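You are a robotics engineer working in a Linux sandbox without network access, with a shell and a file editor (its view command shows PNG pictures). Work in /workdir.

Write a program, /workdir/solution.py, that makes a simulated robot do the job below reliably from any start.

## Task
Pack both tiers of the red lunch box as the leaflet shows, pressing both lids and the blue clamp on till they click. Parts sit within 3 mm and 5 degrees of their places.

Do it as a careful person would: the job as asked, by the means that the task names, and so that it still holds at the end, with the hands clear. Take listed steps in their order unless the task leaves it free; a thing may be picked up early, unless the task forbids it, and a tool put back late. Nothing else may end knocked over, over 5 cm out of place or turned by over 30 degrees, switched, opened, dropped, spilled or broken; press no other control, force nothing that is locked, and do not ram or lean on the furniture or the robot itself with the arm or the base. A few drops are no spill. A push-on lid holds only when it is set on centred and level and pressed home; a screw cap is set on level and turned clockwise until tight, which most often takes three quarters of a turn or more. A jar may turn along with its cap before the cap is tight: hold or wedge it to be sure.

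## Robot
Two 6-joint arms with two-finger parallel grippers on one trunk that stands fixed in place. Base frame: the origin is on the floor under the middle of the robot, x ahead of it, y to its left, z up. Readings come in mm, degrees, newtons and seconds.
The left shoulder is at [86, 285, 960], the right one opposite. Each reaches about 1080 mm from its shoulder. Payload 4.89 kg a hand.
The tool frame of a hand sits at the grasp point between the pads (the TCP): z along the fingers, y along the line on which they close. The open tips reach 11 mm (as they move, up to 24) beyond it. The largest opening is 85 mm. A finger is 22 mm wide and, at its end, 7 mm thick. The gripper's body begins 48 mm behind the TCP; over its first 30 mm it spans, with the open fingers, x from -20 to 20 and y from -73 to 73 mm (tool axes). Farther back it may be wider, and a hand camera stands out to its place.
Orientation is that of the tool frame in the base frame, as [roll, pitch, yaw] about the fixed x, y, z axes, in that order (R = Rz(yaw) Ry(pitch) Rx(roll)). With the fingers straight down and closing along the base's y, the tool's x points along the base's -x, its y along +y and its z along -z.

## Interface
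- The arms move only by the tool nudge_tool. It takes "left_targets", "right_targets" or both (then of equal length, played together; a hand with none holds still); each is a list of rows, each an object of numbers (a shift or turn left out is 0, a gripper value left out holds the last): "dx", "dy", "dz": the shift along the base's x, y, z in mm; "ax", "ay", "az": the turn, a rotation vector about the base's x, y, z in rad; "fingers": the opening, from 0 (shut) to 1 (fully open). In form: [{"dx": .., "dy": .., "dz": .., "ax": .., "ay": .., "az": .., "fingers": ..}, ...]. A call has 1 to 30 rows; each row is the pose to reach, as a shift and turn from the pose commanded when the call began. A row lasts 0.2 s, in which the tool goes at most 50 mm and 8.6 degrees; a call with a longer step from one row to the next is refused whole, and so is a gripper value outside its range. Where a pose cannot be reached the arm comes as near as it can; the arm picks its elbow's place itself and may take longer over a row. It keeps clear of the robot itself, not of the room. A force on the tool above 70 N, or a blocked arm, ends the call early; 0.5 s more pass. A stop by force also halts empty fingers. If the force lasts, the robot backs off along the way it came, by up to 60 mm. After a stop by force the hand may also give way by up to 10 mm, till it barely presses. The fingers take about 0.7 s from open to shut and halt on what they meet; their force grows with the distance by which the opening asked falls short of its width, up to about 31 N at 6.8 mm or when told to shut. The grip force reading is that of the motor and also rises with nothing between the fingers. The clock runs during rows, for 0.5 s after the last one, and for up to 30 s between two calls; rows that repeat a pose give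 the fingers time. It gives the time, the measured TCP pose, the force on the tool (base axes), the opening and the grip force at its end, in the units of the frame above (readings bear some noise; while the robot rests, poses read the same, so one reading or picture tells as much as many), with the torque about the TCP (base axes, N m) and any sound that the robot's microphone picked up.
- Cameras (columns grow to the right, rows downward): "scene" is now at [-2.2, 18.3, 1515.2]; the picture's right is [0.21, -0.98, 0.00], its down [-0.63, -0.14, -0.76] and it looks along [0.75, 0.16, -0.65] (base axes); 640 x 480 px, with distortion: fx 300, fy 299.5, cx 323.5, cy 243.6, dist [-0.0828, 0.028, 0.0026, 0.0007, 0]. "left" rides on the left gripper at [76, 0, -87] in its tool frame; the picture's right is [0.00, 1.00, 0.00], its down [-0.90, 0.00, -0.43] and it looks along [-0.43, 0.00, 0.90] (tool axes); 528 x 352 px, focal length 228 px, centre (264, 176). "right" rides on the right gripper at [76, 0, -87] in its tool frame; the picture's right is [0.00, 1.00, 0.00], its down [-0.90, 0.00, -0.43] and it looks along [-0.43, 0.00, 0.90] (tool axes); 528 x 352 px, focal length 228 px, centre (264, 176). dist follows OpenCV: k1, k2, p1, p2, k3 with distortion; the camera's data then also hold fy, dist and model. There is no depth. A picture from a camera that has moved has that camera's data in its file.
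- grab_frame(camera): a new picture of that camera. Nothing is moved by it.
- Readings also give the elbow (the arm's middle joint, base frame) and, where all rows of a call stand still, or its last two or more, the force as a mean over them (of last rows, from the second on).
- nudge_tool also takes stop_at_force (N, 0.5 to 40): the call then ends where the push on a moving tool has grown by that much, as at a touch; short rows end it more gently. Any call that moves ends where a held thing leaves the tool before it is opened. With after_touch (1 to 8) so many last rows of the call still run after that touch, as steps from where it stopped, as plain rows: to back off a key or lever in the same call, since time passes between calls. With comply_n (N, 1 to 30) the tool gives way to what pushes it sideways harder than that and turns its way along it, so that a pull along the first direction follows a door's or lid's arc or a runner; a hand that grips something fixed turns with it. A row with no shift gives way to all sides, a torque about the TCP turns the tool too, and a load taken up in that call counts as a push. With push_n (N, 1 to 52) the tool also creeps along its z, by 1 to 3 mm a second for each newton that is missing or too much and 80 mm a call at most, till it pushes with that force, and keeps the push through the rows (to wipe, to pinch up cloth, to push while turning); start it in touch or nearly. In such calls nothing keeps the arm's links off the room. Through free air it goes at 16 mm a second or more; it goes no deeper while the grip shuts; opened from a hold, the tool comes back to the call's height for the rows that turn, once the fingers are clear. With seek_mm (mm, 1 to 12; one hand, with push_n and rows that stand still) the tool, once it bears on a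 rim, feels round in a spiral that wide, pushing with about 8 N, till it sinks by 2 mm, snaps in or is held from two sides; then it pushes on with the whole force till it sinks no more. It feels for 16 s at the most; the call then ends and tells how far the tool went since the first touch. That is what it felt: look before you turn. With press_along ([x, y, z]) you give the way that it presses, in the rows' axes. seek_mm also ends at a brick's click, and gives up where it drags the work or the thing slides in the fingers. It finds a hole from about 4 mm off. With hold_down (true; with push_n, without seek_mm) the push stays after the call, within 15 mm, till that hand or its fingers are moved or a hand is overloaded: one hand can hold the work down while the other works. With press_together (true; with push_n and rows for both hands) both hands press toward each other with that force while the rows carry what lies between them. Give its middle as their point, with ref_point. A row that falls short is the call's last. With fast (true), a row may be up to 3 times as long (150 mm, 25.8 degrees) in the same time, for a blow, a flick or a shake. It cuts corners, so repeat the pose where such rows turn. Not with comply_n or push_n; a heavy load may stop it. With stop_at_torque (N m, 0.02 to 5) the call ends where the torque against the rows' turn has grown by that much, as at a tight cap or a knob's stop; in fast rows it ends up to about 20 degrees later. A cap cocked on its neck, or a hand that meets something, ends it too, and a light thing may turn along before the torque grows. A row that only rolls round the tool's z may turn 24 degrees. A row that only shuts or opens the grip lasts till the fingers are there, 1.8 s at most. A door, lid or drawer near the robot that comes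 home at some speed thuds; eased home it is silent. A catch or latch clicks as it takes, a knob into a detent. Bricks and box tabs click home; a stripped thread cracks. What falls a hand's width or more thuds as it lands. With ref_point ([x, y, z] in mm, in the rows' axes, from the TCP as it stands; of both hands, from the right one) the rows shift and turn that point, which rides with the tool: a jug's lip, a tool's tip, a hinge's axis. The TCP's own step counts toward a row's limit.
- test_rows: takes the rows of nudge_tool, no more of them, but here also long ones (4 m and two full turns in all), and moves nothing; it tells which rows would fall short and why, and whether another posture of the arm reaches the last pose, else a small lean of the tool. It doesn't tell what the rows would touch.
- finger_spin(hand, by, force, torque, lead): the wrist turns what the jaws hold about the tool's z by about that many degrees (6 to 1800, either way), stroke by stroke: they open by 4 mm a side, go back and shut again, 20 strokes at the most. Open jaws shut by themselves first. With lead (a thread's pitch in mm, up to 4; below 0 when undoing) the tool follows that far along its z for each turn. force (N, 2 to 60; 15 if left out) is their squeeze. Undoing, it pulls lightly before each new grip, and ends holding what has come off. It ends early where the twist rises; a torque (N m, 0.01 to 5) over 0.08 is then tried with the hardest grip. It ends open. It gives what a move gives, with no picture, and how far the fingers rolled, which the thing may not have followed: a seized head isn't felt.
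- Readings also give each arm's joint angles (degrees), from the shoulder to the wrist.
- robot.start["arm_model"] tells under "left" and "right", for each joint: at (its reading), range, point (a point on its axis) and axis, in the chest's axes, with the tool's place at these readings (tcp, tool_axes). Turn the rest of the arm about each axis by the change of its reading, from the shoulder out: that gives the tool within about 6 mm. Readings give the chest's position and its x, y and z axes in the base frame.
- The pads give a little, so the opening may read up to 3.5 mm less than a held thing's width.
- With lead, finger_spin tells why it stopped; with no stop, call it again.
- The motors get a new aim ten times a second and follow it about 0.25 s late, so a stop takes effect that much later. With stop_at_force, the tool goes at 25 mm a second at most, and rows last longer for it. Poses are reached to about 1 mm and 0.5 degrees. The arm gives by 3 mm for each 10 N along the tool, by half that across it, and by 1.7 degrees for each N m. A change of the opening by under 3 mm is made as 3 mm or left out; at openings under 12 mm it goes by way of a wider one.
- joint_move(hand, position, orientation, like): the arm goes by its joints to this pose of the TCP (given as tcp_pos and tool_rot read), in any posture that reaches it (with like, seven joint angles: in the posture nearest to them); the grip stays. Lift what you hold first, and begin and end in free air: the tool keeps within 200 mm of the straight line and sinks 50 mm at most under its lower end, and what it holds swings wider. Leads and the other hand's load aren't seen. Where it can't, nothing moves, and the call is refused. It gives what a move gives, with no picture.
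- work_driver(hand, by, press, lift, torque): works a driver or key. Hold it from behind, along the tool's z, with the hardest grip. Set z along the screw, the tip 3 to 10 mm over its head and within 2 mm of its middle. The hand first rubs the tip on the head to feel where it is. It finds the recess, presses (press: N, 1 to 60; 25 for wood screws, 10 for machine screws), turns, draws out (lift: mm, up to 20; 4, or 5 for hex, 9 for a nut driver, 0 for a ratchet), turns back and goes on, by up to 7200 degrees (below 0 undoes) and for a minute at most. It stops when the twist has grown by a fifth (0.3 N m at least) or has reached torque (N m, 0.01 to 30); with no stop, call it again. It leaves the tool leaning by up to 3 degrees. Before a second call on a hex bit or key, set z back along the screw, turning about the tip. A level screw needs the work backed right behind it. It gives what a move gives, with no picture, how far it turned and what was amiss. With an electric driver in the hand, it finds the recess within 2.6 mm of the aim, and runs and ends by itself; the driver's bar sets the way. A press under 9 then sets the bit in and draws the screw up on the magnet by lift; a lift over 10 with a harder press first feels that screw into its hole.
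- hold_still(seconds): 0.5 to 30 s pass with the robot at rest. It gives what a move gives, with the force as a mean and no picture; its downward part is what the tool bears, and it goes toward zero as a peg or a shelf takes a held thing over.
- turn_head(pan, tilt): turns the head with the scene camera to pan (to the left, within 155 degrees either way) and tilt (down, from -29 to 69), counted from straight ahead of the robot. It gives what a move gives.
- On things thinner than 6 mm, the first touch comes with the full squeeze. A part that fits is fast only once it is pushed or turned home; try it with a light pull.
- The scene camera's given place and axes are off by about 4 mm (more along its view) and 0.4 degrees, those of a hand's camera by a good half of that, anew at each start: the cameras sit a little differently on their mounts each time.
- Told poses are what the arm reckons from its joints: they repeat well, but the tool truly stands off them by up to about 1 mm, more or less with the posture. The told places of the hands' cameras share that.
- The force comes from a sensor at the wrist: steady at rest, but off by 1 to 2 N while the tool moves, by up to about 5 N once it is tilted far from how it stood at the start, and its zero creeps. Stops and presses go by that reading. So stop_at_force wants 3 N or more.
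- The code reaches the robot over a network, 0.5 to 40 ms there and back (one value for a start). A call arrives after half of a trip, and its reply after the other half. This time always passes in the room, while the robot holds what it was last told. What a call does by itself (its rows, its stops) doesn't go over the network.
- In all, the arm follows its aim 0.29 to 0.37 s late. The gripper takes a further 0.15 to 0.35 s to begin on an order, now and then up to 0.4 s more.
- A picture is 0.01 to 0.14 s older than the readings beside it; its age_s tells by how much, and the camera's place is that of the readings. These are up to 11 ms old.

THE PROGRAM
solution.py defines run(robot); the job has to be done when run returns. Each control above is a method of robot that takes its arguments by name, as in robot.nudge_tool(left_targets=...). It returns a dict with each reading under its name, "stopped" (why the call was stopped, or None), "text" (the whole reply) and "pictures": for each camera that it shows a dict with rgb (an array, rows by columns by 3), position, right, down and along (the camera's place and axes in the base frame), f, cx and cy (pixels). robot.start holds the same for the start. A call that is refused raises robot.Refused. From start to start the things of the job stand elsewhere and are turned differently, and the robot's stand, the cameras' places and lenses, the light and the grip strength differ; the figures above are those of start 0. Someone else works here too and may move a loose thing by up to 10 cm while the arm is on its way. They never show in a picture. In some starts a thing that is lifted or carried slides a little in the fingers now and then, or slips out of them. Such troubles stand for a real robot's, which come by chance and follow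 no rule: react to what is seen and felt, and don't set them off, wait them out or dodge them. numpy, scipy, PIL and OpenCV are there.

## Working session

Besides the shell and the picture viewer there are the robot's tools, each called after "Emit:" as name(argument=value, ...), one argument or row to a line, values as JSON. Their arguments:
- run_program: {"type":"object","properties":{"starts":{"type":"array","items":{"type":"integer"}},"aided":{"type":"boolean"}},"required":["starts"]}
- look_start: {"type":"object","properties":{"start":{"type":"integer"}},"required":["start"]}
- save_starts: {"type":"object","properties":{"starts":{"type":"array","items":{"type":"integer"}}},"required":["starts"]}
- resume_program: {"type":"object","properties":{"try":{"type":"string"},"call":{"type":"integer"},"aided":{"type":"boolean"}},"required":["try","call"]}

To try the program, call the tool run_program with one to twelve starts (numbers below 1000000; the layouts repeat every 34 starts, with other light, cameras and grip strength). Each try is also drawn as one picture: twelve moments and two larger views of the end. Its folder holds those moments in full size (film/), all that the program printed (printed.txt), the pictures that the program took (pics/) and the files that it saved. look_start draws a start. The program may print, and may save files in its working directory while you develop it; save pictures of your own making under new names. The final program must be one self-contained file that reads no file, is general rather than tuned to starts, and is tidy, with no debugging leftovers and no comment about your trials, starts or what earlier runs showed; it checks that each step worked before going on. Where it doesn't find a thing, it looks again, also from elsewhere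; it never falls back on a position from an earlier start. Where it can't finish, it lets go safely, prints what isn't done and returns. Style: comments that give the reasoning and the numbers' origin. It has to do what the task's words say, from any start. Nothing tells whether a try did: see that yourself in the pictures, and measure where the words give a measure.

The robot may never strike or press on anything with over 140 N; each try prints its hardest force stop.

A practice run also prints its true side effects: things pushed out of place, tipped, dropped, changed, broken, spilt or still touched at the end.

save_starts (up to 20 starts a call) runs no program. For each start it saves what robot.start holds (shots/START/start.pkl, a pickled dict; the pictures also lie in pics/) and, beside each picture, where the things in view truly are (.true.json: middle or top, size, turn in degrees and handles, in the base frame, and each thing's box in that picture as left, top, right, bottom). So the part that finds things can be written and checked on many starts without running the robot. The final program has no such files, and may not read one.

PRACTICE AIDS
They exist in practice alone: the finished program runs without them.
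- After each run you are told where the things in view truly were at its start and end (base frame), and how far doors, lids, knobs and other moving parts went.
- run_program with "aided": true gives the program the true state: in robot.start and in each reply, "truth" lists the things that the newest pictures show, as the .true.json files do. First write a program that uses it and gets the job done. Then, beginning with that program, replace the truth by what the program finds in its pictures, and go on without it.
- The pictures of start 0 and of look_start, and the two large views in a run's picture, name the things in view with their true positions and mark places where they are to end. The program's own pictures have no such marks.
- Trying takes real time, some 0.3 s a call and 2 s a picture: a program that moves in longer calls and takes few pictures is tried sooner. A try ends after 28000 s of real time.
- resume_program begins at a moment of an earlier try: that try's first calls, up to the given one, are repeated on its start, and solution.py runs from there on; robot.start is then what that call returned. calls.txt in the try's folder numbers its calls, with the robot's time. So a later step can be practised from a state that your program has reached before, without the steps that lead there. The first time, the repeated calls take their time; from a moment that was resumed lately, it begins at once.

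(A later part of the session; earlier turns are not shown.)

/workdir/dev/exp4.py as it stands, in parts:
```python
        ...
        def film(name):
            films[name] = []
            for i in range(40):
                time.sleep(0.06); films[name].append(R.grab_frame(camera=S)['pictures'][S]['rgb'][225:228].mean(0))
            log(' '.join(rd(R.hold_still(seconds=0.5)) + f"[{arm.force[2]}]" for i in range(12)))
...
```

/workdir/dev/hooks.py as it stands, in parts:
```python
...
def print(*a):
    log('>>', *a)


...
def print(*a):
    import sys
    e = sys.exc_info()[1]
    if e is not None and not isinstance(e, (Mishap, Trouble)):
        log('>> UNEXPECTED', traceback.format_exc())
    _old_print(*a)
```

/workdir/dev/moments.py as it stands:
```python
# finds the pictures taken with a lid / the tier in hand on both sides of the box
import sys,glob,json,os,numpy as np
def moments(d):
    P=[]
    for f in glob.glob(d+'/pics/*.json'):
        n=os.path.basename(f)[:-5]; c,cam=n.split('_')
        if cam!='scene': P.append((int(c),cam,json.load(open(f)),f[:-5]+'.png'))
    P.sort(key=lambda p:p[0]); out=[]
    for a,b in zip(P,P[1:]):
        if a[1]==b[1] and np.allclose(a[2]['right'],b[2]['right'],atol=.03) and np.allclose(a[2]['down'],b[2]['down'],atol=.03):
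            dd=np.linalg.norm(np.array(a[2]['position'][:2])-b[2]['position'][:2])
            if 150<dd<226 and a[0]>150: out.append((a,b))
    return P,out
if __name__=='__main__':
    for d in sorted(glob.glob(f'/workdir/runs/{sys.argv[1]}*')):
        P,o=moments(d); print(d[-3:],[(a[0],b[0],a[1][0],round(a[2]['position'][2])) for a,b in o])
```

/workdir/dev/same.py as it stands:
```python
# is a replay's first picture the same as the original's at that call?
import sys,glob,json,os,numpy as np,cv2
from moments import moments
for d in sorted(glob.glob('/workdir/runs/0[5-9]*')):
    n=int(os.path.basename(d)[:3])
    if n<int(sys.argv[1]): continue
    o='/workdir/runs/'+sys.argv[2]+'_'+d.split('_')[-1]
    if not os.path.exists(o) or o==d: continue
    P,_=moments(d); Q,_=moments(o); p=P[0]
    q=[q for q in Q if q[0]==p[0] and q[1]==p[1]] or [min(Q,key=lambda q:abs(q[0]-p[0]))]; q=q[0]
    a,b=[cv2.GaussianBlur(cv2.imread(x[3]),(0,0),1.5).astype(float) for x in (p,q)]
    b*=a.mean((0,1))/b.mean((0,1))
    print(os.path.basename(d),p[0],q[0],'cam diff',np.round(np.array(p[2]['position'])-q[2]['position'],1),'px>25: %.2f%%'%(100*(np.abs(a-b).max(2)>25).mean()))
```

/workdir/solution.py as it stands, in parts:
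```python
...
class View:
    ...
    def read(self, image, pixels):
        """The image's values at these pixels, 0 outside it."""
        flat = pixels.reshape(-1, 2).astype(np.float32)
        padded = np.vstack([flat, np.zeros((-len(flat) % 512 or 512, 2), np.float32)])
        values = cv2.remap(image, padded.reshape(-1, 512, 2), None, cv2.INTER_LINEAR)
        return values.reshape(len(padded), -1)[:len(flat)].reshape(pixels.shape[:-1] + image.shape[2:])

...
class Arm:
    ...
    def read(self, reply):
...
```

Emit:
resume_program(
  try="079_start369",
  call=1043,
  aided=true,
)

```text
start 369: the program ran to its end; ended at 2017 s after 4 calls; force stops 0; side effects: bx lid is still touched; picture: runs/080_start369/film.png
truly, at the start (base frame, mm): lunch box middle [846.0, 108.0, 753.0], turned 73.0 degrees; box divider middle [668.0, 66.0, 747.0], turned -87.0 degrees; side dish tier middle [829.0, 314.0, 753.0], turned 4.0 degrees; rice roll middle [591.0, -219.0, 746.0], turned 155.0 degrees; rice roll middle [665.0, -382.0, 745.0], turned -56.0 degrees; rice roll middle [697.0, -131.0, 757.0], turned 99.0 degrees; sesame toast finger middle [767.0, -247.0, 752.0], turned -94.0 degrees; sesame toast finger middle [654.0, -1.0, 740.0], turned 127.0 degrees; salad cup middle [668.0, -215.0, 755.0], turned -45.0 degrees; stew cup middle [727.0, -40.0, 755.0], turned -98.0 degrees; omelette slice middle [598.0, -305.0, 748.0], turned 12.0 degrees; omelette slice middle [710.0, 180.0, 742.0], turned -82.0 degrees; small sausage middle [962.0, 63.0, 739.0], turned 81.0 degrees; small sausage middle [603.0, -78.0, 745.0], turned -151.0 degrees; cherry tomato middle [958.0, -161.0, 741.0], turned 63.0 degrees; cherry tomato middle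 [910.0, -317.0, 753.0], turned 169.0 degrees
truly, at the end (base frame, mm): lunch box middle [846.0, 107.0, 753.0], turned 73.0 degrees; side dish tier middle [847.0, 108.0, 808.0], turned -107.0 degrees; salad cup middle [829.0, 52.0, 807.0], turned 122.0 degrees; stew cup middle [864.0, 163.0, 807.0], turned 55.0 degrees; omelette slice middle [836.0, 111.0, 805.0], turned 73.0 degrees; omelette slice middle [813.0, 118.0, 805.0], turned -107.0 degrees; small sausage middle [858.0, 104.0, 802.0], turned 73.0 degrees; small sausage middle [879.0, 98.0, 802.0], turned -107.0 degrees; cherry tomato middle [863.0, 44.0, 804.0], turned 30.0 degrees; cherry tomato middle [897.0, 150.0, 804.0], turned -81.0 degrees; broccoli floret middle [828.0, 171.0, 805.0], turned 162.0 degrees; broccoli floret middle [796.0, 66.0, 805.0], turned -109.0 degrees; sealing lid middle [846.0, 107.0, 781.0], turned -107.0 degrees; lunch box lid middle [672.0, 135.0, 934.0], turned 73.0 degrees; lid clamp middle [1011.0, 207.0, 787.0], turned 6.0 degrees; cypress board middle [770.0, -190.0, 736.0], turned -90.0 degrees
14 | divi 0.4/0d z751; toma 1.3 z804; toma 0.9 z804; omel 1.9/0d z805; omel 1.1/0d z805; roll 0.9/0d z749; roll 2.3/0d z749; roll 0.2/0d z749; sala 0.7 z807; sesa 0.6/0d z744; sesa 1.1/0d z744; saus 0.8/0d z802; saus 1.5/0d z802; stew 1.0 z807
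```

Emit:
resume_program(
  try="079_start366",
  call=1062,
  aided=true,
)

```text
start 366: the program ran to its end; ended at 2154 s after 4 calls; force stops 0; side effects: bx lid is still touched; picture: runs/081_start366/film.png
truly, at the start (base frame, mm): lunch box middle [821.0, 55.0, 753.0], turned 168.0 degrees; box divider middle [659.0, 271.0, 747.0], turned -15.0 degrees; side dish tier middle [808.0, 238.0, 753.0], turned -17.0 degrees; rice roll middle [602.0, 51.0, 745.0], turned -138.0 degrees; rice roll middle [772.0, -180.0, 757.0], turned 77.0 degrees; rice roll middle [633.0, -209.0, 757.0], turned -88.0 degrees; sesame toast finger middle [862.0, -342.0, 752.0], turned -159.0 degrees; sesame toast finger middle [774.0, -110.0, 752.0], turned 146.0 degrees; salad cup middle [959.0, 193.0, 743.0], turned -123.0 degrees; stew cup middle [875.0, -172.0, 755.0], turned -33.0 degrees; omelette slice middle [945.0, 66.0, 742.0], turned -74.0 degrees; omelette slice middle [668.0, 175.0, 742.0], turned -134.0 degrees; small sausage middle [786.0, -262.0, 751.0], turned -71.0 degrees; small sausage middle [599.0, -71.0, 739.0], turned -61.0 degrees; cherry tomato middle [695.0, 2.0, 741.0], turned 70.0 degrees; cherry tomato middle [986.0, -102.0, 741.0], turned -168.0 degrees
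truly, at the end (base frame, mm): lunch box middle [802.0, 64.0, 753.0], turned 167.0 degrees; side dish tier middle [801.0, 64.0, 808.0], turned -12.0 degrees; salad cup middle [858.0, 51.0, 807.0], turned -133.0 degrees; stew cup middle [744.0, 77.0, 807.0], turned 37.0 degrees; omelette slice middle [799.0, 53.0, 805.0], turned -13.0 degrees; omelette slice middle [794.0, 30.0, 805.0], turned -13.0 degrees; small sausage middle [808.0, 98.0, 802.0], turned -12.0 degrees; small sausage middle [804.0, 76.0, 802.0], turned 168.0 degrees; cherry tomato middle [863.0, 87.0, 804.0], turned 70.0 degrees; cherry tomato middle [754.0, 110.0, 804.0], turned -116.0 degrees; broccoli floret middle [847.0, 18.0, 805.0], turned -48.0 degrees; broccoli floret middle [740.0, 42.0, 805.0], turned 69.0 degrees; sealing lid middle [802.0, 64.0, 781.0], turned 167.0 degrees; lunch box lid middle [814.0, 241.0, 933.0], turned -13.0 degrees; lid clamp middle [985.0, 336.0, 787.0], turned -33.0 degrees
15 | divi 1.3/0d z751; broc 1.6 z805; toma 0.9 z804; toma 2.8 z804; omel 1.1/0d z805; omel 0.5/0d z805; roll 0.5/0d z749; roll 0.7/0d z749; roll 0.3/0d z749; sala 0.7 z807; sesa 1.3/0d z744; sesa 1.4/-1d z744; saus 1.9/1d z802; saus 0.8/1d z802; stew 1.3 z807
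```

Emit:
resume_program(
  try="079_start360",
  call=948,
  aided=true,
)

```text
start 360: the program ran to its end; ended at 1861 s after 4 calls; force stops 0; side effects: bx lid is still touched; picture: runs/082_start360/film.png
truly, at the start (base frame, mm): lunch box middle [770.0, 140.0, 753.0], turned -95.0 degrees; box divider middle [667.0, 197.0, 747.0], turned -2.0 degrees; side dish tier middle [795.0, 345.0, 753.0], turned 2.0 degrees; rice roll middle [958.0, -130.0, 745.0], turned -178.0 degrees; rice roll middle [645.0, -278.0, 757.0], turned -30.0 degrees; rice roll middle [748.0, -315.0, 752.0], turned -178.0 degrees; sesame toast finger middle [946.0, -200.0, 747.0], turned -123.0 degrees; sesame toast finger middle [887.0, -261.0, 752.0], turned -77.0 degrees; salad cup middle [960.0, -18.0, 743.0], turned -139.0 degrees; stew cup middle [891.0, -131.0, 755.0], turned -138.0 degrees; omelette slice middle [941.0, 139.0, 742.0], turned 53.0 degrees; omelette slice middle [865.0, 128.0, 742.0], turned 87.0 degrees; small sausage middle [601.0, 120.0, 739.0], turned 175.0 degrees; small sausage middle [716.0, -153.0, 751.0], turned 112.0 degrees; cherry tomato middle [749.0, -236.0, 753.0], turned -168.0 degrees; cherry tomato middle [765.0, 16.0, 753.0], turned -66.0 degrees
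truly, at the end (base frame, mm): lunch box middle [771.0, 139.0, 753.0], turned -95.0 degrees; side dish tier middle [771.0, 138.0, 808.0], turned -95.0 degrees; salad cup middle [776.0, 195.0, 807.0], turned -84.0 degrees; stew cup middle [767.0, 80.0, 807.0], turned 42.0 degrees; omelette slice middle [784.0, 136.0, 805.0], turned -95.0 degrees; omelette slice middle [807.0, 136.0, 805.0], turned 84.0 degrees; small sausage middle [759.0, 139.0, 802.0], turned 86.0 degrees; small sausage middle [736.0, 141.0, 802.0], turned 85.0 degrees; cherry tomato middle [731.0, 87.0, 804.0], turned -170.0 degrees; cherry tomato middle [740.0, 196.0, 804.0], turned -158.0 degrees; broccoli floret middle [803.0, 80.0, 805.0], turned -110.0 degrees; broccoli floret middle [812.0, 190.0, 805.0], turned -24.0 degrees; sealing lid middle [771.0, 139.0, 781.0], turned 85.0 degrees; lunch box lid middle [899.0, 120.0, 894.0], turned 85.0 degrees; lid clamp middle [928.0, 251.0, 787.0], turned 6.0 degrees; lunch box leaflet middle [1126.0, 23.0, 863.0], turned -92.0 degrees
14 | divi 1.1/0d z751; toma 0.7 z804; toma 1.1 z804; omel 2.0/0d z805; omel 0.7/-1d z805; roll 0.7/0d z749; roll 0.5/0d z749; roll 0.8/0d z749; sala 2.0 z807; sesa 1.9/0d z744; sesa 1.5/0d z744; saus 1.1/1d z802; saus 1.1/0d z802; stew 1.5 z807
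```

Emit:
resume_program(
  try="079_start368",
  call=1185,
  aided=true,
)

```text
start 368: the program ran to its end; ended at 2234 s after 4 calls; force stops 0; side effects: bx lid is still touched; picture: runs/083_start368/film.png
truly, at the start (base frame, mm): lunch box middle [877.0, 95.0, 753.0], turned 52.0 degrees; box divider middle [708.0, 102.0, 747.0], turned 119.0 degrees; side dish tier middle [814.0, 330.0, 753.0], turned 172.0 degrees; rice roll middle [894.0, -53.0, 757.0], turned 98.0 degrees; rice roll middle [698.0, -105.0, 757.0], turned 84.0 degrees; rice roll middle [953.0, -113.0, 745.0], turned -102.0 degrees; sesame toast finger middle [772.0, -113.0, 752.0], turned 107.0 degrees; sesame toast finger middle [852.0, -395.0, 740.0], turned 81.0 degrees; salad cup middle [605.0, 66.0, 743.0], turned -1.0 degrees; stew cup middle [678.0, -342.0, 755.0], turned -63.0 degrees; omelette slice middle [719.0, -39.0, 754.0], turned -174.0 degrees; omelette slice middle [834.0, -319.0, 754.0], turned -16.0 degrees; small sausage middle [602.0, -49.0, 739.0], turned 95.0 degrees; small sausage middle [783.0, -214.0, 751.0], turned -112.0 degrees; cherry tomato middle [903.0, -222.0, 753.0], turned -111.0 degrees; cherry tomato middle [755.0, -389.0, 741.0], turned 72.0 degrees
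truly, at the end (base frame, mm): lunch box middle [848.0, 116.0, 753.0], turned 66.0 degrees; side dish tier middle [848.0, 117.0, 808.0], turned -115.0 degrees; salad cup middle [823.0, 63.0, 807.0], turned 171.0 degrees; stew cup middle [872.0, 169.0, 807.0], turned 52.0 degrees; omelette slice middle [815.0, 131.0, 805.0], turned -115.0 degrees; omelette slice middle [837.0, 121.0, 805.0], turned 65.0 degrees; small sausage middle [858.0, 111.0, 802.0], turned -115.0 degrees; small sausage middle [879.0, 102.0, 802.0], turned -115.0 degrees; cherry tomato middle [858.0, 52.0, 804.0], turned -173.0 degrees; cherry tomato middle [904.0, 151.0, 804.0], turned 132.0 degrees; broccoli floret middle [792.0, 82.0, 805.0], turned -35.0 degrees; broccoli floret middle [838.0, 181.0, 805.0], turned -50.0 degrees; sealing lid middle [848.0, 116.0, 781.0], turned 66.0 degrees; lunch box lid middle [678.0, 166.0, 932.0], turned -114.0 degrees; lid clamp middle [951.0, 322.0, 787.0], turned 0.0 degrees; cypress board middle [770.0, -190.0, 736.0], turned -90.0 degrees
16 | divi 0.9/0d z751; broc 1.9 z805; broc 0.4 z805; toma 1.2 z804; toma 1.0 z804; omel 0.9/-1d z805; omel 0.3/-1d z805; roll 0.7/0d z749; roll 0.2/0d z749; roll 0.3/0d z749; sala 1.3 z807; sesa 0.9/0d z744; sesa 1.9/0d z744; saus 0.8/-1d z802; saus 1.2/-1d z802; stew 0.4 z807
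```

Emit:
resume_program(
  try="079_start362",
  call=1163,
  aided=true,
)

```text
start 362: the program ran to its end; ended at 2307 s after 4 calls; force stops 0; side effects: bx lid is still touched; picture: runs/084_start362/film.png
truly, at the start (base frame, mm): lunch box middle [787.0, 93.0, 753.0], turned -81.0 degrees; box divider middle [673.0, 133.0, 747.0], turned -15.0 degrees; side dish tier middle [849.0, 302.0, 753.0], turned -104.0 degrees; rice roll middle [665.0, -12.0, 751.0], turned 8.0 degrees; rice roll middle [726.0, -225.0, 757.0], turned 143.0 degrees; rice roll middle [612.0, -274.0, 745.0], turned 141.0 degrees; sesame toast finger middle [798.0, -71.0, 752.0], turned 20.0 degrees; sesame toast finger middle [781.0, -403.0, 740.0], turned 141.0 degrees; salad cup middle [603.0, 76.0, 743.0], turned 89.0 degrees; stew cup middle [915.0, 69.0, 743.0], turned -145.0 degrees; omelette slice middle [879.0, -371.0, 748.0], turned 75.0 degrees; omelette slice middle [822.0, -346.0, 754.0], turned -13.0 degrees; small sausage middle [856.0, -68.0, 751.0], turned -123.0 degrees; small sausage middle [839.0, -254.0, 751.0], turned -19.0 degrees; cherry tomato middle [740.0, -92.0, 753.0], turned -177.0 degrees; cherry tomato middle [951.0, -295.0, 753.0], turned -141.0 degrees
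truly, at the end (base frame, mm): lunch box middle [789.0, 92.0, 753.0], turned -81.0 degrees; side dish tier middle [788.0, 91.0, 808.0], turned 99.0 degrees; salad cup middle [779.0, 148.0, 807.0], turned 102.0 degrees; stew cup middle [798.0, 33.0, 807.0], turned -63.0 degrees; omelette slice middle [800.0, 93.0, 805.0], turned 99.0 degrees; omelette slice middle [823.0, 97.0, 805.0], turned 99.0 degrees; small sausage middle [776.0, 89.0, 802.0], turned -81.0 degrees; small sausage middle [753.0, 86.0, 802.0], turned -80.0 degrees; cherry tomato middle [762.0, 31.0, 804.0], turned -153.0 degrees; cherry tomato middle [744.0, 140.0, 804.0], turned -11.0 degrees; broccoli floret middle [816.0, 151.0, 805.0], turned 84.0 degrees; broccoli floret middle [833.0, 42.0, 805.0], turned -37.0 degrees; sealing lid middle [789.0, 92.0, 781.0], turned 99.0 degrees; lunch box lid middle [930.0, 129.0, 908.0], turned 99.0 degrees; lid clamp middle [999.0, 292.0, 787.0], turned 7.0 degrees; lunch box leaflet middle [1119.0, 1.0, 863.0], turned -94.0 degrees
16 | divi 0.3/0d z751; broc 1.2 z805; broc 1.1 z805; toma 0.9 z804; toma 1.2 z804; omel 1.6/0d z805; omel 1.1/0d z805; roll 1.5/0d z749; roll 0.9/0d z749; roll 0.7/0d z749; sala 1.7 z807; sesa 0.5/0d z744; sesa 0.8/1d z744; saus 1.8/0d z802; saus 1.3/1d z802; stew 1.5 z807
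```

Emit:
resume_program(
  try="079_start408",
  call=1227,
  aided=true,
)

```text
start 408: the program ran to its end; ended at 2258 s after 4 calls; force stops 0; side effects: bx lid is still touched; picture: runs/085_start408/film.png
truly, at the start (base frame, mm): lunch box middle [755.0, 228.0, 753.0], turned -175.0 degrees; box divider middle [579.0, 204.0, 747.0], turned -176.0 degrees; side dish tier middle [723.0, 380.0, 753.0], turned -1.0 degrees; rice roll middle [730.0, -286.0, 745.0], turned -9.0 degrees; rice roll middle [951.0, 115.0, 745.0], turned 38.0 degrees; rice roll middle [885.0, -261.0, 745.0], turned 135.0 degrees; sesame toast finger middle [689.0, 107.0, 746.0], turned 60.0 degrees; sesame toast finger middle [732.0, -66.0, 752.0], turned -127.0 degrees; salad cup middle [916.0, 242.0, 743.0], turned -135.0 degrees; stew cup middle [675.0, 9.0, 755.0], turned -78.0 degrees; omelette slice middle [880.0, 139.0, 740.0], turned 11.0 degrees; omelette slice middle [587.0, -143.0, 742.0], turned 82.0 degrees; small sausage middle [854.0, -108.0, 751.0], turned 169.0 degrees; small sausage middle [987.0, -218.0, 739.0], turned 43.0 degrees; cherry tomato middle [593.0, -211.0, 741.0], turned -22.0 degrees; cherry tomato middle [710.0, -169.0, 753.0], turned -171.0 degrees
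truly, at the end (base frame, mm): lunch box middle [756.0, 227.0, 753.0], turned -175.0 degrees; side dish tier middle [756.0, 227.0, 808.0], turned 4.0 degrees; salad cup middle [814.0, 232.0, 807.0], turned -98.0 degrees; stew cup middle [697.0, 222.0, 807.0], turned 15.0 degrees; omelette slice middle [757.0, 213.0, 805.0], turned -176.0 degrees; omelette slice middle [758.0, 193.0, 805.0], turned -175.0 degrees; small sausage middle [754.0, 239.0, 802.0], turned 5.0 degrees; small sausage middle [753.0, 262.0, 802.0], turned -175.0 degrees; cherry tomato middle [698.0, 259.0, 804.0], turned 65.0 degrees; cherry tomato middle [808.0, 267.0, 804.0], turned -72.0 degrees; broccoli floret middle [813.0, 196.0, 805.0], turned -141.0 degrees; broccoli floret middle [704.0, 187.0, 805.0], turned -166.0 degrees; sealing lid middle [756.0, 227.0, 781.0], turned -175.0 degrees; lunch box lid middle [716.0, 400.0, 933.0], turned 4.0 degrees; lid clamp middle [1032.0, 356.0, 787.0], turned 5.0 degrees
14 | divi 1.3/-1d z751; toma 1.0 z804; toma 0.7 z804; omel 1.6/-1d z805; omel 1.7/0d z805; roll 0.8/0d z749; roll 0.4/0d z749; roll 0.6/0d z749; sala 0.1 z807; sesa 1.2/0d z744; sesa 1.6/0d z744; saus 1.0/0d z802; saus 0.1/0d z802; stew 1.0 z807
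```

```bash
cp /workdir/dev/final_079.py /workdir/solution.py; md5sum /workdir/solution.py; cd /workdir/dev; python same.py 80 079
```

```text
0e27d5c0ecf4152b35656336bc52bb01  /workdir/solution.py
080_start369 1109 1108 cam diff [ 0.2  0.  -0.1] px>25: 0.00%
081_start366 1127 1126 cam diff [ 0.  -0.1  0. ] px>25: 0.00%
082_start360 1012 1011 cam diff [ 0.2 -0.3  0.1] px>25: 0.00%
083_start368 1253 1252 cam diff [-0.2  0.1  0.1] px>25: 0.00%
084_start362 1231 1230 cam diff [-0.2 -0.2  0.1] px>25: 2.81%
085_start408 1296 1295 cam diff [0.1 0.  0. ] px>25: 0.00%
```

```bash
cp /workdir/dev/probe.py /workdir/solution.py
```

```text
(no output)
```

Emit:
resume_program(
  try="079_start363",
  call=1025,
  aided=true,
)

```text
start 363: the program ran to its end; ended at 2026 s after 4 calls; force stops 0; side effects: bx lid is still touched; picture: runs/086_start363/film.png
truly, at the start (base frame, mm): lunch box middle [817.0, 135.0, 753.0], turned -88.0 degrees; box divider middle [700.0, 91.0, 747.0], turned -21.0 degrees; side dish tier middle [759.0, 357.0, 753.0], turned -174.0 degrees; rice roll middle [938.0, 64.0, 745.0], turned 50.0 degrees; rice roll middle [715.0, -326.0, 745.0], turned 67.0 degrees; rice roll middle [724.0, -115.0, 757.0], turned 159.0 degrees; sesame toast finger middle [918.0, -166.0, 752.0], turned 95.0 degrees; sesame toast finger middle [641.0, -127.0, 745.0], turned 148.0 degrees; salad cup middle [772.0, -15.0, 755.0], turned 29.0 degrees; stew cup middle [885.0, -333.0, 743.0], turned 167.0 degrees; omelette slice middle [929.0, 236.0, 742.0], turned 162.0 degrees; omelette slice middle [723.0, 190.0, 742.0], turned 99.0 degrees; small sausage middle [992.0, -90.0, 739.0], turned -88.0 degrees; small sausage middle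 [803.0, -241.0, 751.0], turned -162.0 degrees; cherry tomato middle [871.0, -83.0, 753.0], turned -177.0 degrees; cherry tomato middle [815.0, -290.0, 753.0], turned -44.0 degrees
truly, at the end (base frame, mm): lunch box middle [817.0, 134.0, 753.0], turned -88.0 degrees; side dish tier middle [817.0, 133.0, 808.0], turned 92.0 degrees; salad cup middle [815.0, 192.0, 807.0], turned 33.0 degrees; stew cup middle [818.0, 75.0, 807.0], turned -10.0 degrees; omelette slice middle [829.0, 133.0, 805.0], turned 92.0 degrees; omelette slice middle [852.0, 134.0, 805.0], turned 92.0 degrees; small sausage middle [805.0, 133.0, 802.0], turned -89.0 degrees; small sausage middle [782.0, 132.0, 802.0], turned -89.0 degrees; cherry tomato middle [780.0, 187.0, 804.0], turned -169.0 degrees; cherry tomato middle [783.0, 77.0, 804.0], turned -45.0 degrees; broccoli floret middle [855.0, 80.0, 805.0], turned -64.0 degrees; sealing lid middle [817.0, 134.0, 781.0], turned -88.0 degrees; lunch box lid middle [904.0, 140.0, 884.0], turned 92.0 degrees; lid clamp middle [1002.0, 274.0, 787.0], turned -22.0 degrees; lunch box leaflet middle [1170.0, -8.0, 863.0], turned -89.0 degrees; cypress board middle [820.0, -140.0, 736.0], turned -90.0 degrees
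14 | divi 1.0/0d z751; toma 1.3 z804; toma 0.6 z804; omel 1.5/0d z805; omel 1.3/0d z805; roll 0.2/0d z749; roll 0.6/0d z749; roll 0.3/0d z749; sala 0.2 z807; sesa 0.6/0d z744; sesa 0.8/0d z744; saus 0.6/-1d z802; saus 0.8/-1d z802; stew 1.3 z807
```

Emit:
resume_program(
  try="079_start365",
  call=983,
  aided=true,
)

```text
start 365: the program ran to its end; ended at 2003 s after 4 calls; force stops 0; side effects: bx lid is still touched; picture: runs/087_start365/film.png
truly, at the start (base frame, mm): lunch box middle [802.0, 64.0, 753.0], turned -92.0 degrees; box divider middle [981.0, 58.0, 747.0], turned -2.0 degrees; side dish tier middle [775.0, 226.0, 753.0], turned -5.0 degrees; rice roll middle [624.0, -175.0, 757.0], turned -142.0 degrees; rice roll middle [597.0, -57.0, 745.0], turned -161.0 degrees; rice roll middle [844.0, -142.0, 757.0], turned -116.0 degrees; sesame toast finger middle [897.0, -420.0, 741.0], turned 80.0 degrees; sesame toast finger middle [828.0, -266.0, 752.0], turned 94.0 degrees; salad cup middle [915.0, -58.0, 743.0], turned 48.0 degrees; stew cup middle [898.0, -272.0, 755.0], turned 64.0 degrees; omelette slice middle [766.0, -273.0, 754.0], turned 70.0 degrees; omelette slice middle [739.0, -432.0, 742.0], turned 123.0 degrees; small sausage middle [666.0, 0.0, 739.0], turned -108.0 degrees; small sausage middle [714.0, -319.0, 751.0], turned 41.0 degrees; cherry tomato middle [595.0, -389.0, 741.0], turned -37.0 degrees; cherry tomato middle [715.0, -24.0, 742.0], turned -98.0 degrees
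truly, at the end (base frame, mm): lunch box middle [802.0, 64.0, 753.0], turned -92.0 degrees; side dish tier middle [802.0, 63.0, 808.0], turned 88.0 degrees; salad cup middle [805.0, 122.0, 807.0], turned 73.0 degrees; stew cup middle [801.0, 6.0, 807.0], turned 59.0 degrees; omelette slice middle [837.0, 62.0, 805.0], turned 88.0 degrees; omelette slice middle [814.0, 63.0, 805.0], turned 88.0 degrees; small sausage middle [790.0, 64.0, 802.0], turned -92.0 degrees; small sausage middle [766.0, 65.0, 802.0], turned 88.0 degrees; cherry tomato middle [763.0, 10.0, 805.0], turned -55.0 degrees; cherry tomato middle [768.0, 119.0, 804.0], turned -137.0 degrees; sealing lid middle [802.0, 64.0, 781.0], turned 88.0 degrees; lunch box lid middle [908.0, 67.0, 886.0], turned -92.0 degrees; lid clamp middle [960.0, 218.0, 787.0], turned 5.0 degrees; lunch box leaflet middle [1130.0, -9.0, 863.0], turned -84.0 degrees; cypress board middle [770.0, -235.0, 736.0], turned -91.0 degrees
14 | divi 0.1/0d z751; toma 1.1 z805; toma 1.4 z804; omel 0.9/0d z805; omel 0.7/0d z805; roll 0.6/0d z749; roll 0.8/0d z749; roll 0.7/0d z749; sala 1.0 z807; sesa 0.6/0d z744; sesa 0.6/0d z744; saus 0.5/0d z802; saus 0.9/0d z802; stew 1.0 z807
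```

Emit:
resume_program(
  try="079_start367",
  call=941,
  aided=true,
)

```text
start 367: the program ran to its end; ended at 1864 s after 4 calls; force stops 0; side effects: bx lid is still touched; picture: runs/088_start367/film.png
truly, at the start (base frame, mm): lunch box middle [777.0, 190.0, 753.0], turned -90.0 degrees; box divider middle [656.0, 224.0, 747.0], turned 178.0 degrees; side dish tier middle [779.0, 407.0, 753.0], turned 143.0 degrees; rice roll middle [907.0, -185.0, 757.0], turned 116.0 degrees; rice roll middle [754.0, -103.0, 757.0], turned -41.0 degrees; rice roll middle [887.0, 31.0, 757.0], turned 160.0 degrees; sesame toast finger middle [861.0, -42.0, 752.0], turned -103.0 degrees; sesame toast finger middle [915.0, -256.0, 749.0], turned -15.0 degrees; salad cup middle [901.0, 178.0, 743.0], turned 168.0 degrees; stew cup middle [945.0, -61.0, 743.0], turned -122.0 degrees; omelette slice middle [655.0, 18.0, 754.0], turned 24.0 degrees; omelette slice middle [738.0, -38.0, 754.0], turned -79.0 degrees; small sausage middle [681.0, -188.0, 751.0], turned 89.0 degrees; small sausage middle [594.0, -240.0, 739.0], turned 105.0 degrees; cherry tomato middle [593.0, -113.0, 741.0], turned 170.0 degrees; cherry tomato middle [594.0, 133.0, 741.0], turned -49.0 degrees
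truly, at the end (base frame, mm): lunch box middle [779.0, 191.0, 753.0], turned -90.0 degrees; side dish tier middle [779.0, 191.0, 808.0], turned -90.0 degrees; salad cup middle [779.0, 249.0, 807.0], turned 57.0 degrees; stew cup middle [778.0, 132.0, 807.0], turned -32.0 degrees; omelette slice middle [814.0, 191.0, 805.0], turned 90.0 degrees; omelette slice middle [791.0, 190.0, 805.0], turned -90.0 degrees; small sausage middle [766.0, 191.0, 802.0], turned 89.0 degrees; small sausage middle [743.0, 191.0, 802.0], turned 91.0 degrees; cherry tomato middle [742.0, 136.0, 804.0], turned 169.0 degrees; cherry tomato middle [743.0, 246.0, 804.0], turned -56.0 degrees; broccoli floret middle [815.0, 136.0, 805.0], turned -13.0 degrees; broccoli floret middle [815.0, 246.0, 805.0], turned -25.0 degrees; sealing lid middle [779.0, 191.0, 781.0], turned 90.0 degrees; lunch box lid middle [945.0, 215.0, 926.0], turned -90.0 degrees; lid clamp middle [950.0, 364.0, 787.0], turned 19.0 degrees; lunch box leaflet middle [1146.0, 78.0, 863.0], turned -91.0 degrees
15 | divi 1.0/0d z751; broc 0.2 z805; toma 1.0 z804; toma 0.2 z804; omel 0.4/0d z805; omel 1.1/0d z805; roll 0.6/0d z749; roll 0.8/0d z749; roll 0.0/0d z749; sala 0.2 z807; sesa 2.3/0d z744; sesa 1.1/0d z744; saus 1.2/-1d z802; saus 0.8/1d z802; stew 1.3 z807
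```

Emit:
resume_program(
  try="079_start370",
  call=1031,
  aided=true,
)

```text
start 370: the program ran to its end; ended at 1974 s after 4 calls; force stops 0; side effects: bx lid is still touched; picture: runs/089_start370/film.png
truly, at the start (base frame, mm): lunch box middle [807.0, 185.0, 753.0], turned 90.0 degrees; box divider middle [634.0, 178.0, 747.0], turned 154.0 degrees; side dish tier middle [826.0, 380.0, 753.0], turned 11.0 degrees; rice roll middle [622.0, 43.0, 757.0], turned -49.0 degrees; rice roll middle [937.0, -153.0, 752.0], turned 86.0 degrees; rice roll middle [681.0, -31.0, 757.0], turned 128.0 degrees; sesame toast finger middle [706.0, -160.0, 752.0], turned 106.0 degrees; sesame toast finger middle [869.0, 4.0, 752.0], turned 94.0 degrees; salad cup middle [952.0, -39.0, 743.0], turned 23.0 degrees; stew cup middle [820.0, -302.0, 743.0], turned 58.0 degrees; omelette slice middle [968.0, 270.0, 742.0], turned -82.0 degrees; omelette slice middle [779.0, -169.0, 754.0], turned 16.0 degrees; small sausage middle [704.0, 76.0, 747.0], turned -69.0 degrees; small sausage middle [932.0, 92.0, 739.0], turned 164.0 degrees; cherry tomato middle [815.0, 21.0, 753.0], turned 167.0 degrees; cherry tomato middle [595.0, -91.0, 741.0], turned 141.0 degrees
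truly, at the end (base frame, mm): lunch box middle [807.0, 184.0, 753.0], turned 90.0 degrees; side dish tier middle [807.0, 184.0, 808.0], turned 90.0 degrees; salad cup middle [807.0, 125.0, 807.0], turned 96.0 degrees; stew cup middle [807.0, 241.0, 807.0], turned 165.0 degrees; omelette slice middle [770.0, 184.0, 805.0], turned -91.0 degrees; omelette slice middle [793.0, 183.0, 805.0], turned 90.0 degrees; small sausage middle [842.0, 183.0, 802.0], turned -90.0 degrees; small sausage middle [819.0, 183.0, 802.0], turned -91.0 degrees; cherry tomato middle [843.0, 128.0, 804.0], turned 107.0 degrees; cherry tomato middle [842.0, 238.0, 804.0], turned 135.0 degrees; broccoli floret middle [770.0, 238.0, 805.0], turned -81.0 degrees; broccoli floret middle [771.0, 128.0, 805.0], turned 112.0 degrees; sealing lid middle [807.0, 184.0, 781.0], turned -90.0 degrees; lunch box lid middle [631.0, 157.0, 932.0], turned -90.0 degrees; lid clamp middle [1033.0, 375.0, 787.0], turned -16.0 degrees; cypress board middle [770.0, -90.0, 736.0], turned -90.0 degrees
14 | divi 1.0/0d z751; toma 0.8 z804; toma 1.6 z804; omel 1.6/-1d z805; omel 1.9/0d z805; roll 1.4/0d z749; roll 0.4/0d z749; roll 0.2/0d z749; sala 0.8 z807; sesa 0.4/0d z744; sesa 1.0/0d z744; saus 1.0/0d z802; saus 1.0/-1d z802; stew 1.2 z807
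```

Emit:
resume_program(
  try="079_start371",
  call=1112,
  aided=true,
)

```text
start 371: the program ran to its end; ended at 2126 s after 4 calls; force stops 0; side effects: bx lid is still touched; picture: runs/090_start371/film.png
truly, at the start (base frame, mm): lunch box middle [847.0, 116.0, 753.0], turned 96.0 degrees; box divider middle [744.0, 129.0, 747.0], turned 19.0 degrees; side dish tier middle [679.0, 304.0, 753.0], turned -4.0 degrees; rice roll middle [648.0, 35.0, 745.0], turned -31.0 degrees; rice roll middle [738.0, -205.0, 757.0], turned 60.0 degrees; rice roll middle [592.0, -363.0, 745.0], turned -9.0 degrees; sesame toast finger middle [889.0, -241.0, 752.0], turned -107.0 degrees; sesame toast finger middle [697.0, -41.0, 752.0], turned 68.0 degrees; salad cup middle [814.0, -127.0, 755.0], turned -59.0 degrees; stew cup middle [954.0, -139.0, 743.0], turned -58.0 degrees; omelette slice middle [873.0, -166.0, 754.0], turned -88.0 degrees; omelette slice middle [810.0, -315.0, 754.0], turned -19.0 degrees; small sausage middle [889.0, -370.0, 742.0], turned 58.0 degrees; small sausage middle [819.0, -220.0, 751.0], turned -95.0 degrees; cherry tomato middle [915.0, -42.0, 753.0], turned -152.0 degrees; cherry tomato middle [717.0, -383.0, 741.0], turned 23.0 degrees
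truly, at the end (base frame, mm): lunch box middle [837.0, 136.0, 753.0], turned 96.0 degrees; side dish tier middle [837.0, 136.0, 808.0], turned 96.0 degrees; salad cup middle [844.0, 79.0, 807.0], turned -105.0 degrees; stew cup middle [831.0, 193.0, 807.0], turned 20.0 degrees; omelette slice middle [801.0, 132.0, 805.0], turned -84.0 degrees; omelette slice middle [824.0, 134.0, 805.0], turned 96.0 degrees; small sausage middle [871.0, 140.0, 802.0], turned 97.0 degrees; small sausage middle [848.0, 137.0, 802.0], turned -84.0 degrees; cherry tomato middle [878.0, 86.0, 804.0], turned -49.0 degrees; cherry tomato middle [866.0, 195.0, 804.0], turned -52.0 degrees; broccoli floret middle [806.0, 77.0, 805.0], turned -138.0 degrees; broccoli floret middle [796.0, 187.0, 805.0], turned 126.0 degrees; sealing lid middle [837.0, 136.0, 781.0], turned 96.0 degrees; lunch box lid middle [665.0, 92.0, 933.0], turned -84.0 degrees; lid clamp middle [943.0, 284.0, 787.0], turned 22.0 degrees; cypress board middle [770.0, -190.0, 736.0], turned -90.0 degrees
14 | divi 1.3/1d z751; toma 1.3 z804; toma 1.1 z804; omel 0.8/0d z805; omel 1.0/0d z805; roll 0.4/0d z749; roll 0.4/0d z749; roll 0.8/0d z749; sala 1.3 z807; sesa 1.2/0d z744; sesa 1.7/1d z744; saus 1.1/1d z802; saus 0.8/0d z802; stew 0.9 z807
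```

Emit:
resume_program(
  try="079_start372",
  call=1027,
  aided=true,
)

```text
start 372: the program ran to its end; ended at 1910 s after 4 calls; force stops 0; side effects: bx lid is still touched; picture: runs/091_start372/film.png
truly, at the start (base frame, mm): lunch box middle [793.0, 7.0, 753.0], turned -90.0 degrees; box divider middle [650.0, 154.0, 747.0], turned 89.0 degrees; side dish tier middle [816.0, 187.0, 753.0], turned 6.0 degrees; rice roll middle [644.0, 73.0, 745.0], turned -120.0 degrees; rice roll middle [876.0, -115.0, 745.0], turned -90.0 degrees; rice roll middle [873.0, -345.0, 757.0], turned 137.0 degrees; sesame toast finger middle [952.0, -326.0, 740.0], turned -84.0 degrees; sesame toast finger middle [755.0, -366.0, 752.0], turned 98.0 degrees; salad cup middle [669.0, -89.0, 743.0], turned -51.0 degrees; stew cup middle [909.0, 3.0, 743.0], turned -41.0 degrees; omelette slice middle [583.0, -311.0, 742.0], turned 82.0 degrees; omelette slice middle [633.0, -246.0, 754.0], turned -105.0 degrees; small sausage middle [593.0, -83.0, 739.0], turned 38.0 degrees; small sausage middle [674.0, -363.0, 751.0], turned -130.0 degrees; cherry tomato middle [815.0, -335.0, 753.0], turned 24.0 degrees; cherry tomato middle [888.0, -204.0, 753.0], turned 76.0 degrees
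truly, at the end (base frame, mm): lunch box middle [793.0, 7.0, 753.0], turned -90.0 degrees; side dish tier middle [793.0, 7.0, 808.0], turned 89.0 degrees; salad cup middle [794.0, 65.0, 807.0], turned 156.0 degrees; stew cup middle [792.0, -52.0, 807.0], turned -128.0 degrees; omelette slice middle [805.0, 7.0, 805.0], turned 89.0 degrees; omelette slice middle [828.0, 7.0, 805.0], turned -91.0 degrees; small sausage middle [781.0, 7.0, 802.0], turned 89.0 degrees; small sausage middle [757.0, 8.0, 802.0], turned -91.0 degrees; cherry tomato middle [756.0, -47.0, 804.0], turned 20.0 degrees; cherry tomato middle [758.0, 63.0, 804.0], turned 74.0 degrees; sealing lid middle [793.0, 7.0, 781.0], turned 89.0 degrees; lunch box lid middle [890.0, 20.0, 889.0], turned -91.0 degrees; lid clamp middle [955.0, 175.0, 787.0], turned -21.0 degrees; lunch box leaflet middle [1108.0, -143.0, 863.0], turned -85.0 degrees; cypress board middle [770.0, -290.0, 736.0], turned -90.0 degrees
16 | divi 1.0/-1d z751; broc 1.0 z805; broc 1.2 z805; toma 1.6 z804; toma 1.3 z804; omel 0.4/-1d z805; omel 0.4/-1d z805; roll 1.4/-1d z749; roll 1.2/-1d z749; roll 0.6/-1d z749; sala 1.0 z807; sesa 1.7/-1d z744; sesa 2.0/-1d z744; saus 0.2/-1d z802; saus 1.3/-1d z802; stew 1.3 z807
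```

```bash
cp /workdir/dev/final_079.py /workdir/solution.py; md5sum /workdir/solution.py; cd /workdir/dev; python same.py 86 079
```

```text
0e27d5c0ecf4152b35656336bc52bb01  /workdir/solution.py
086_start363 1090 1089 cam diff [-0.1  0.   0.2] px>25: 0.00%
087_start365 1047 1046 cam diff [ 0.   0.  -0.1] px>25: 0.00%
088_start367 1005 1004 cam diff [ 0.  -0.1 -0.2] px>25: 0.00%
089_start370 1096 1095 cam diff [-0.1 -0.1  0.2] px>25: 0.00%
090_start371 1178 1177 cam diff [-0.4  0.1 -0.1] px>25: 0.00%
091_start372 1092 1091 cam diff [ 0.1  0.  -0.1] px>25: 2.26%
```

```bash
cd /workdir/dev; python - <<'E'
import numpy as np,cv2
from moments import moments
D={369:((846,107,73),[(828,171),(796,66)]),366:((802,64,167),[(847,18),(740,42)]),360:((771,139,-95),[(803,80),(812,190)]),408:((756,227,-175),[(813,196),(704,187)]),363:((817,134,-88),[(855,80)]),
367:((779,191,-90),[(815,136),(815,246)]),370:((807,184,90),[(770,238),(771,128)]),371:((837,136,96),[(806,77),(796,187)])}
for s,((x,y,a),F) in D.items():
    a=np.radians(a);R=np.array([[np.cos(a),np.sin(a)],[-np.sin(a),np.cos(a)]])
    print(s,[round(float(np.hypot(*(np.abs((p:=R@(np.array(f)-(x,y)))[0])-55.2,p[1]-36))),1) for f in F],end='; ')
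rows=[]
for r,s in (('084',362),('091',372)):
    P,_=moments(f'/workdir/runs/{r}_start{s}'); Q,_=moments(f'/workdir/runs/079_start{s}'); p=P[0]
    q=min([q for q in Q if q[1]==p[1]],key=lambda q:abs(q[0]-p[0]))
    a,b=[cv2.GaussianBlur(cv2.imread(x[3]),(0,0),1.).astype(float) for x in (q,p)]; b*=a.mean((0,1))/b.mean((0,1))
    rows.append(np.clip(np.hstack([a,b,np.abs(a-b)*4]),0,255).astype('u1'))
cv2.imwrite('/workdir/tmp/a.png',cv2.resize(np.vstack(rows),None,fx=.8,fy=.8,interpolation=cv2.INTER_AREA))
E
```

```text
369 [0.7, 1.4]; 366 [1.6, 0.7]; 360 [1.3, 0.9]; 408 [1.1, 0.7]; 363 [0.1]; 367 [0.2, 0.2]; 370 [1.6, 0.8]; 371 [1.0, 0.6]; 
```

View /workdir/tmp/a.png

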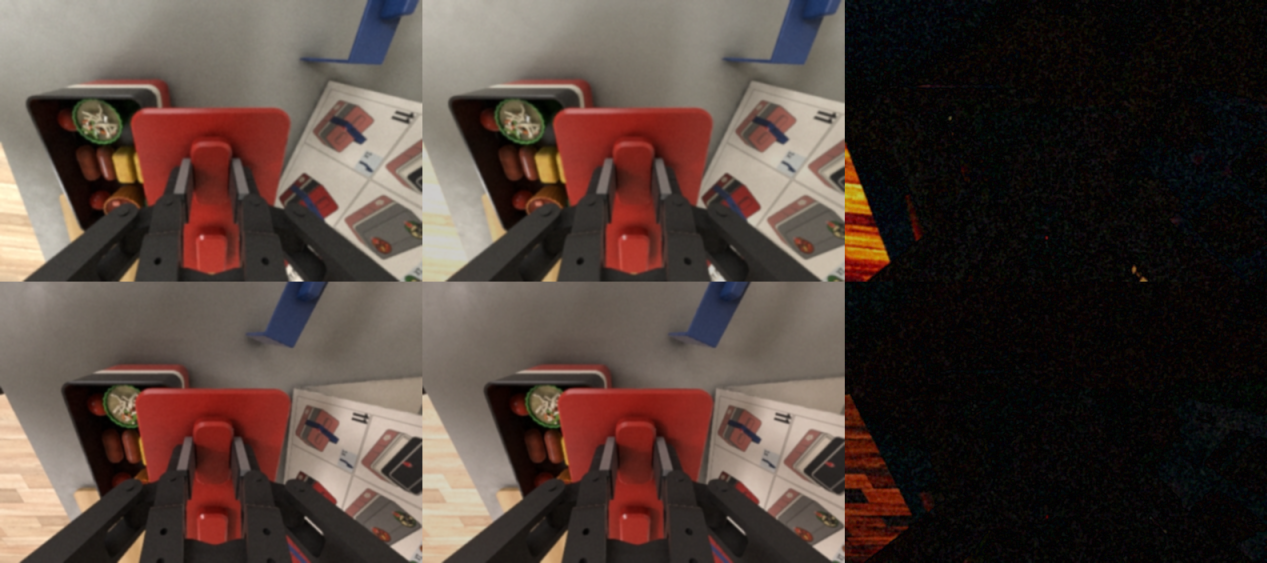

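```bash
cd /workdir; md5sum solution.py dev/final_079.py; python -c "import ast;ast.parse(open('solution.py').read())"; grep -cE "truth|open\(|pickle|imwrite|edge:" solution.py; python -c "
import cv2; a=cv2.imread('runs/079_start408/film.png'); cv2.imwrite('tmp/a.png',a[600:])"
```

```text
0e27d5c0ecf4152b35656336bc52bb01  solution.py
0e27d5c0ecf4152b35656336bc52bb01  dev/final_079.py
0
```

View /workdir/tmp/a.png

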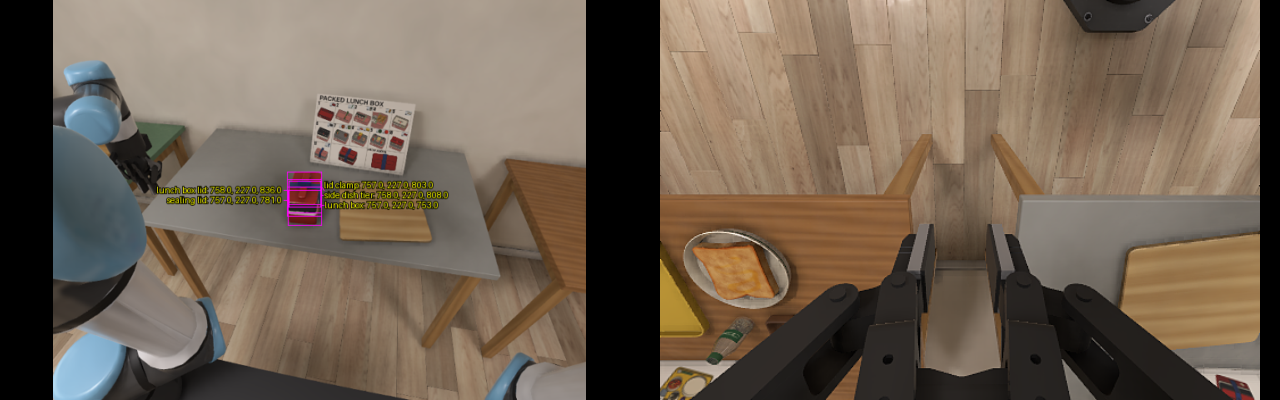

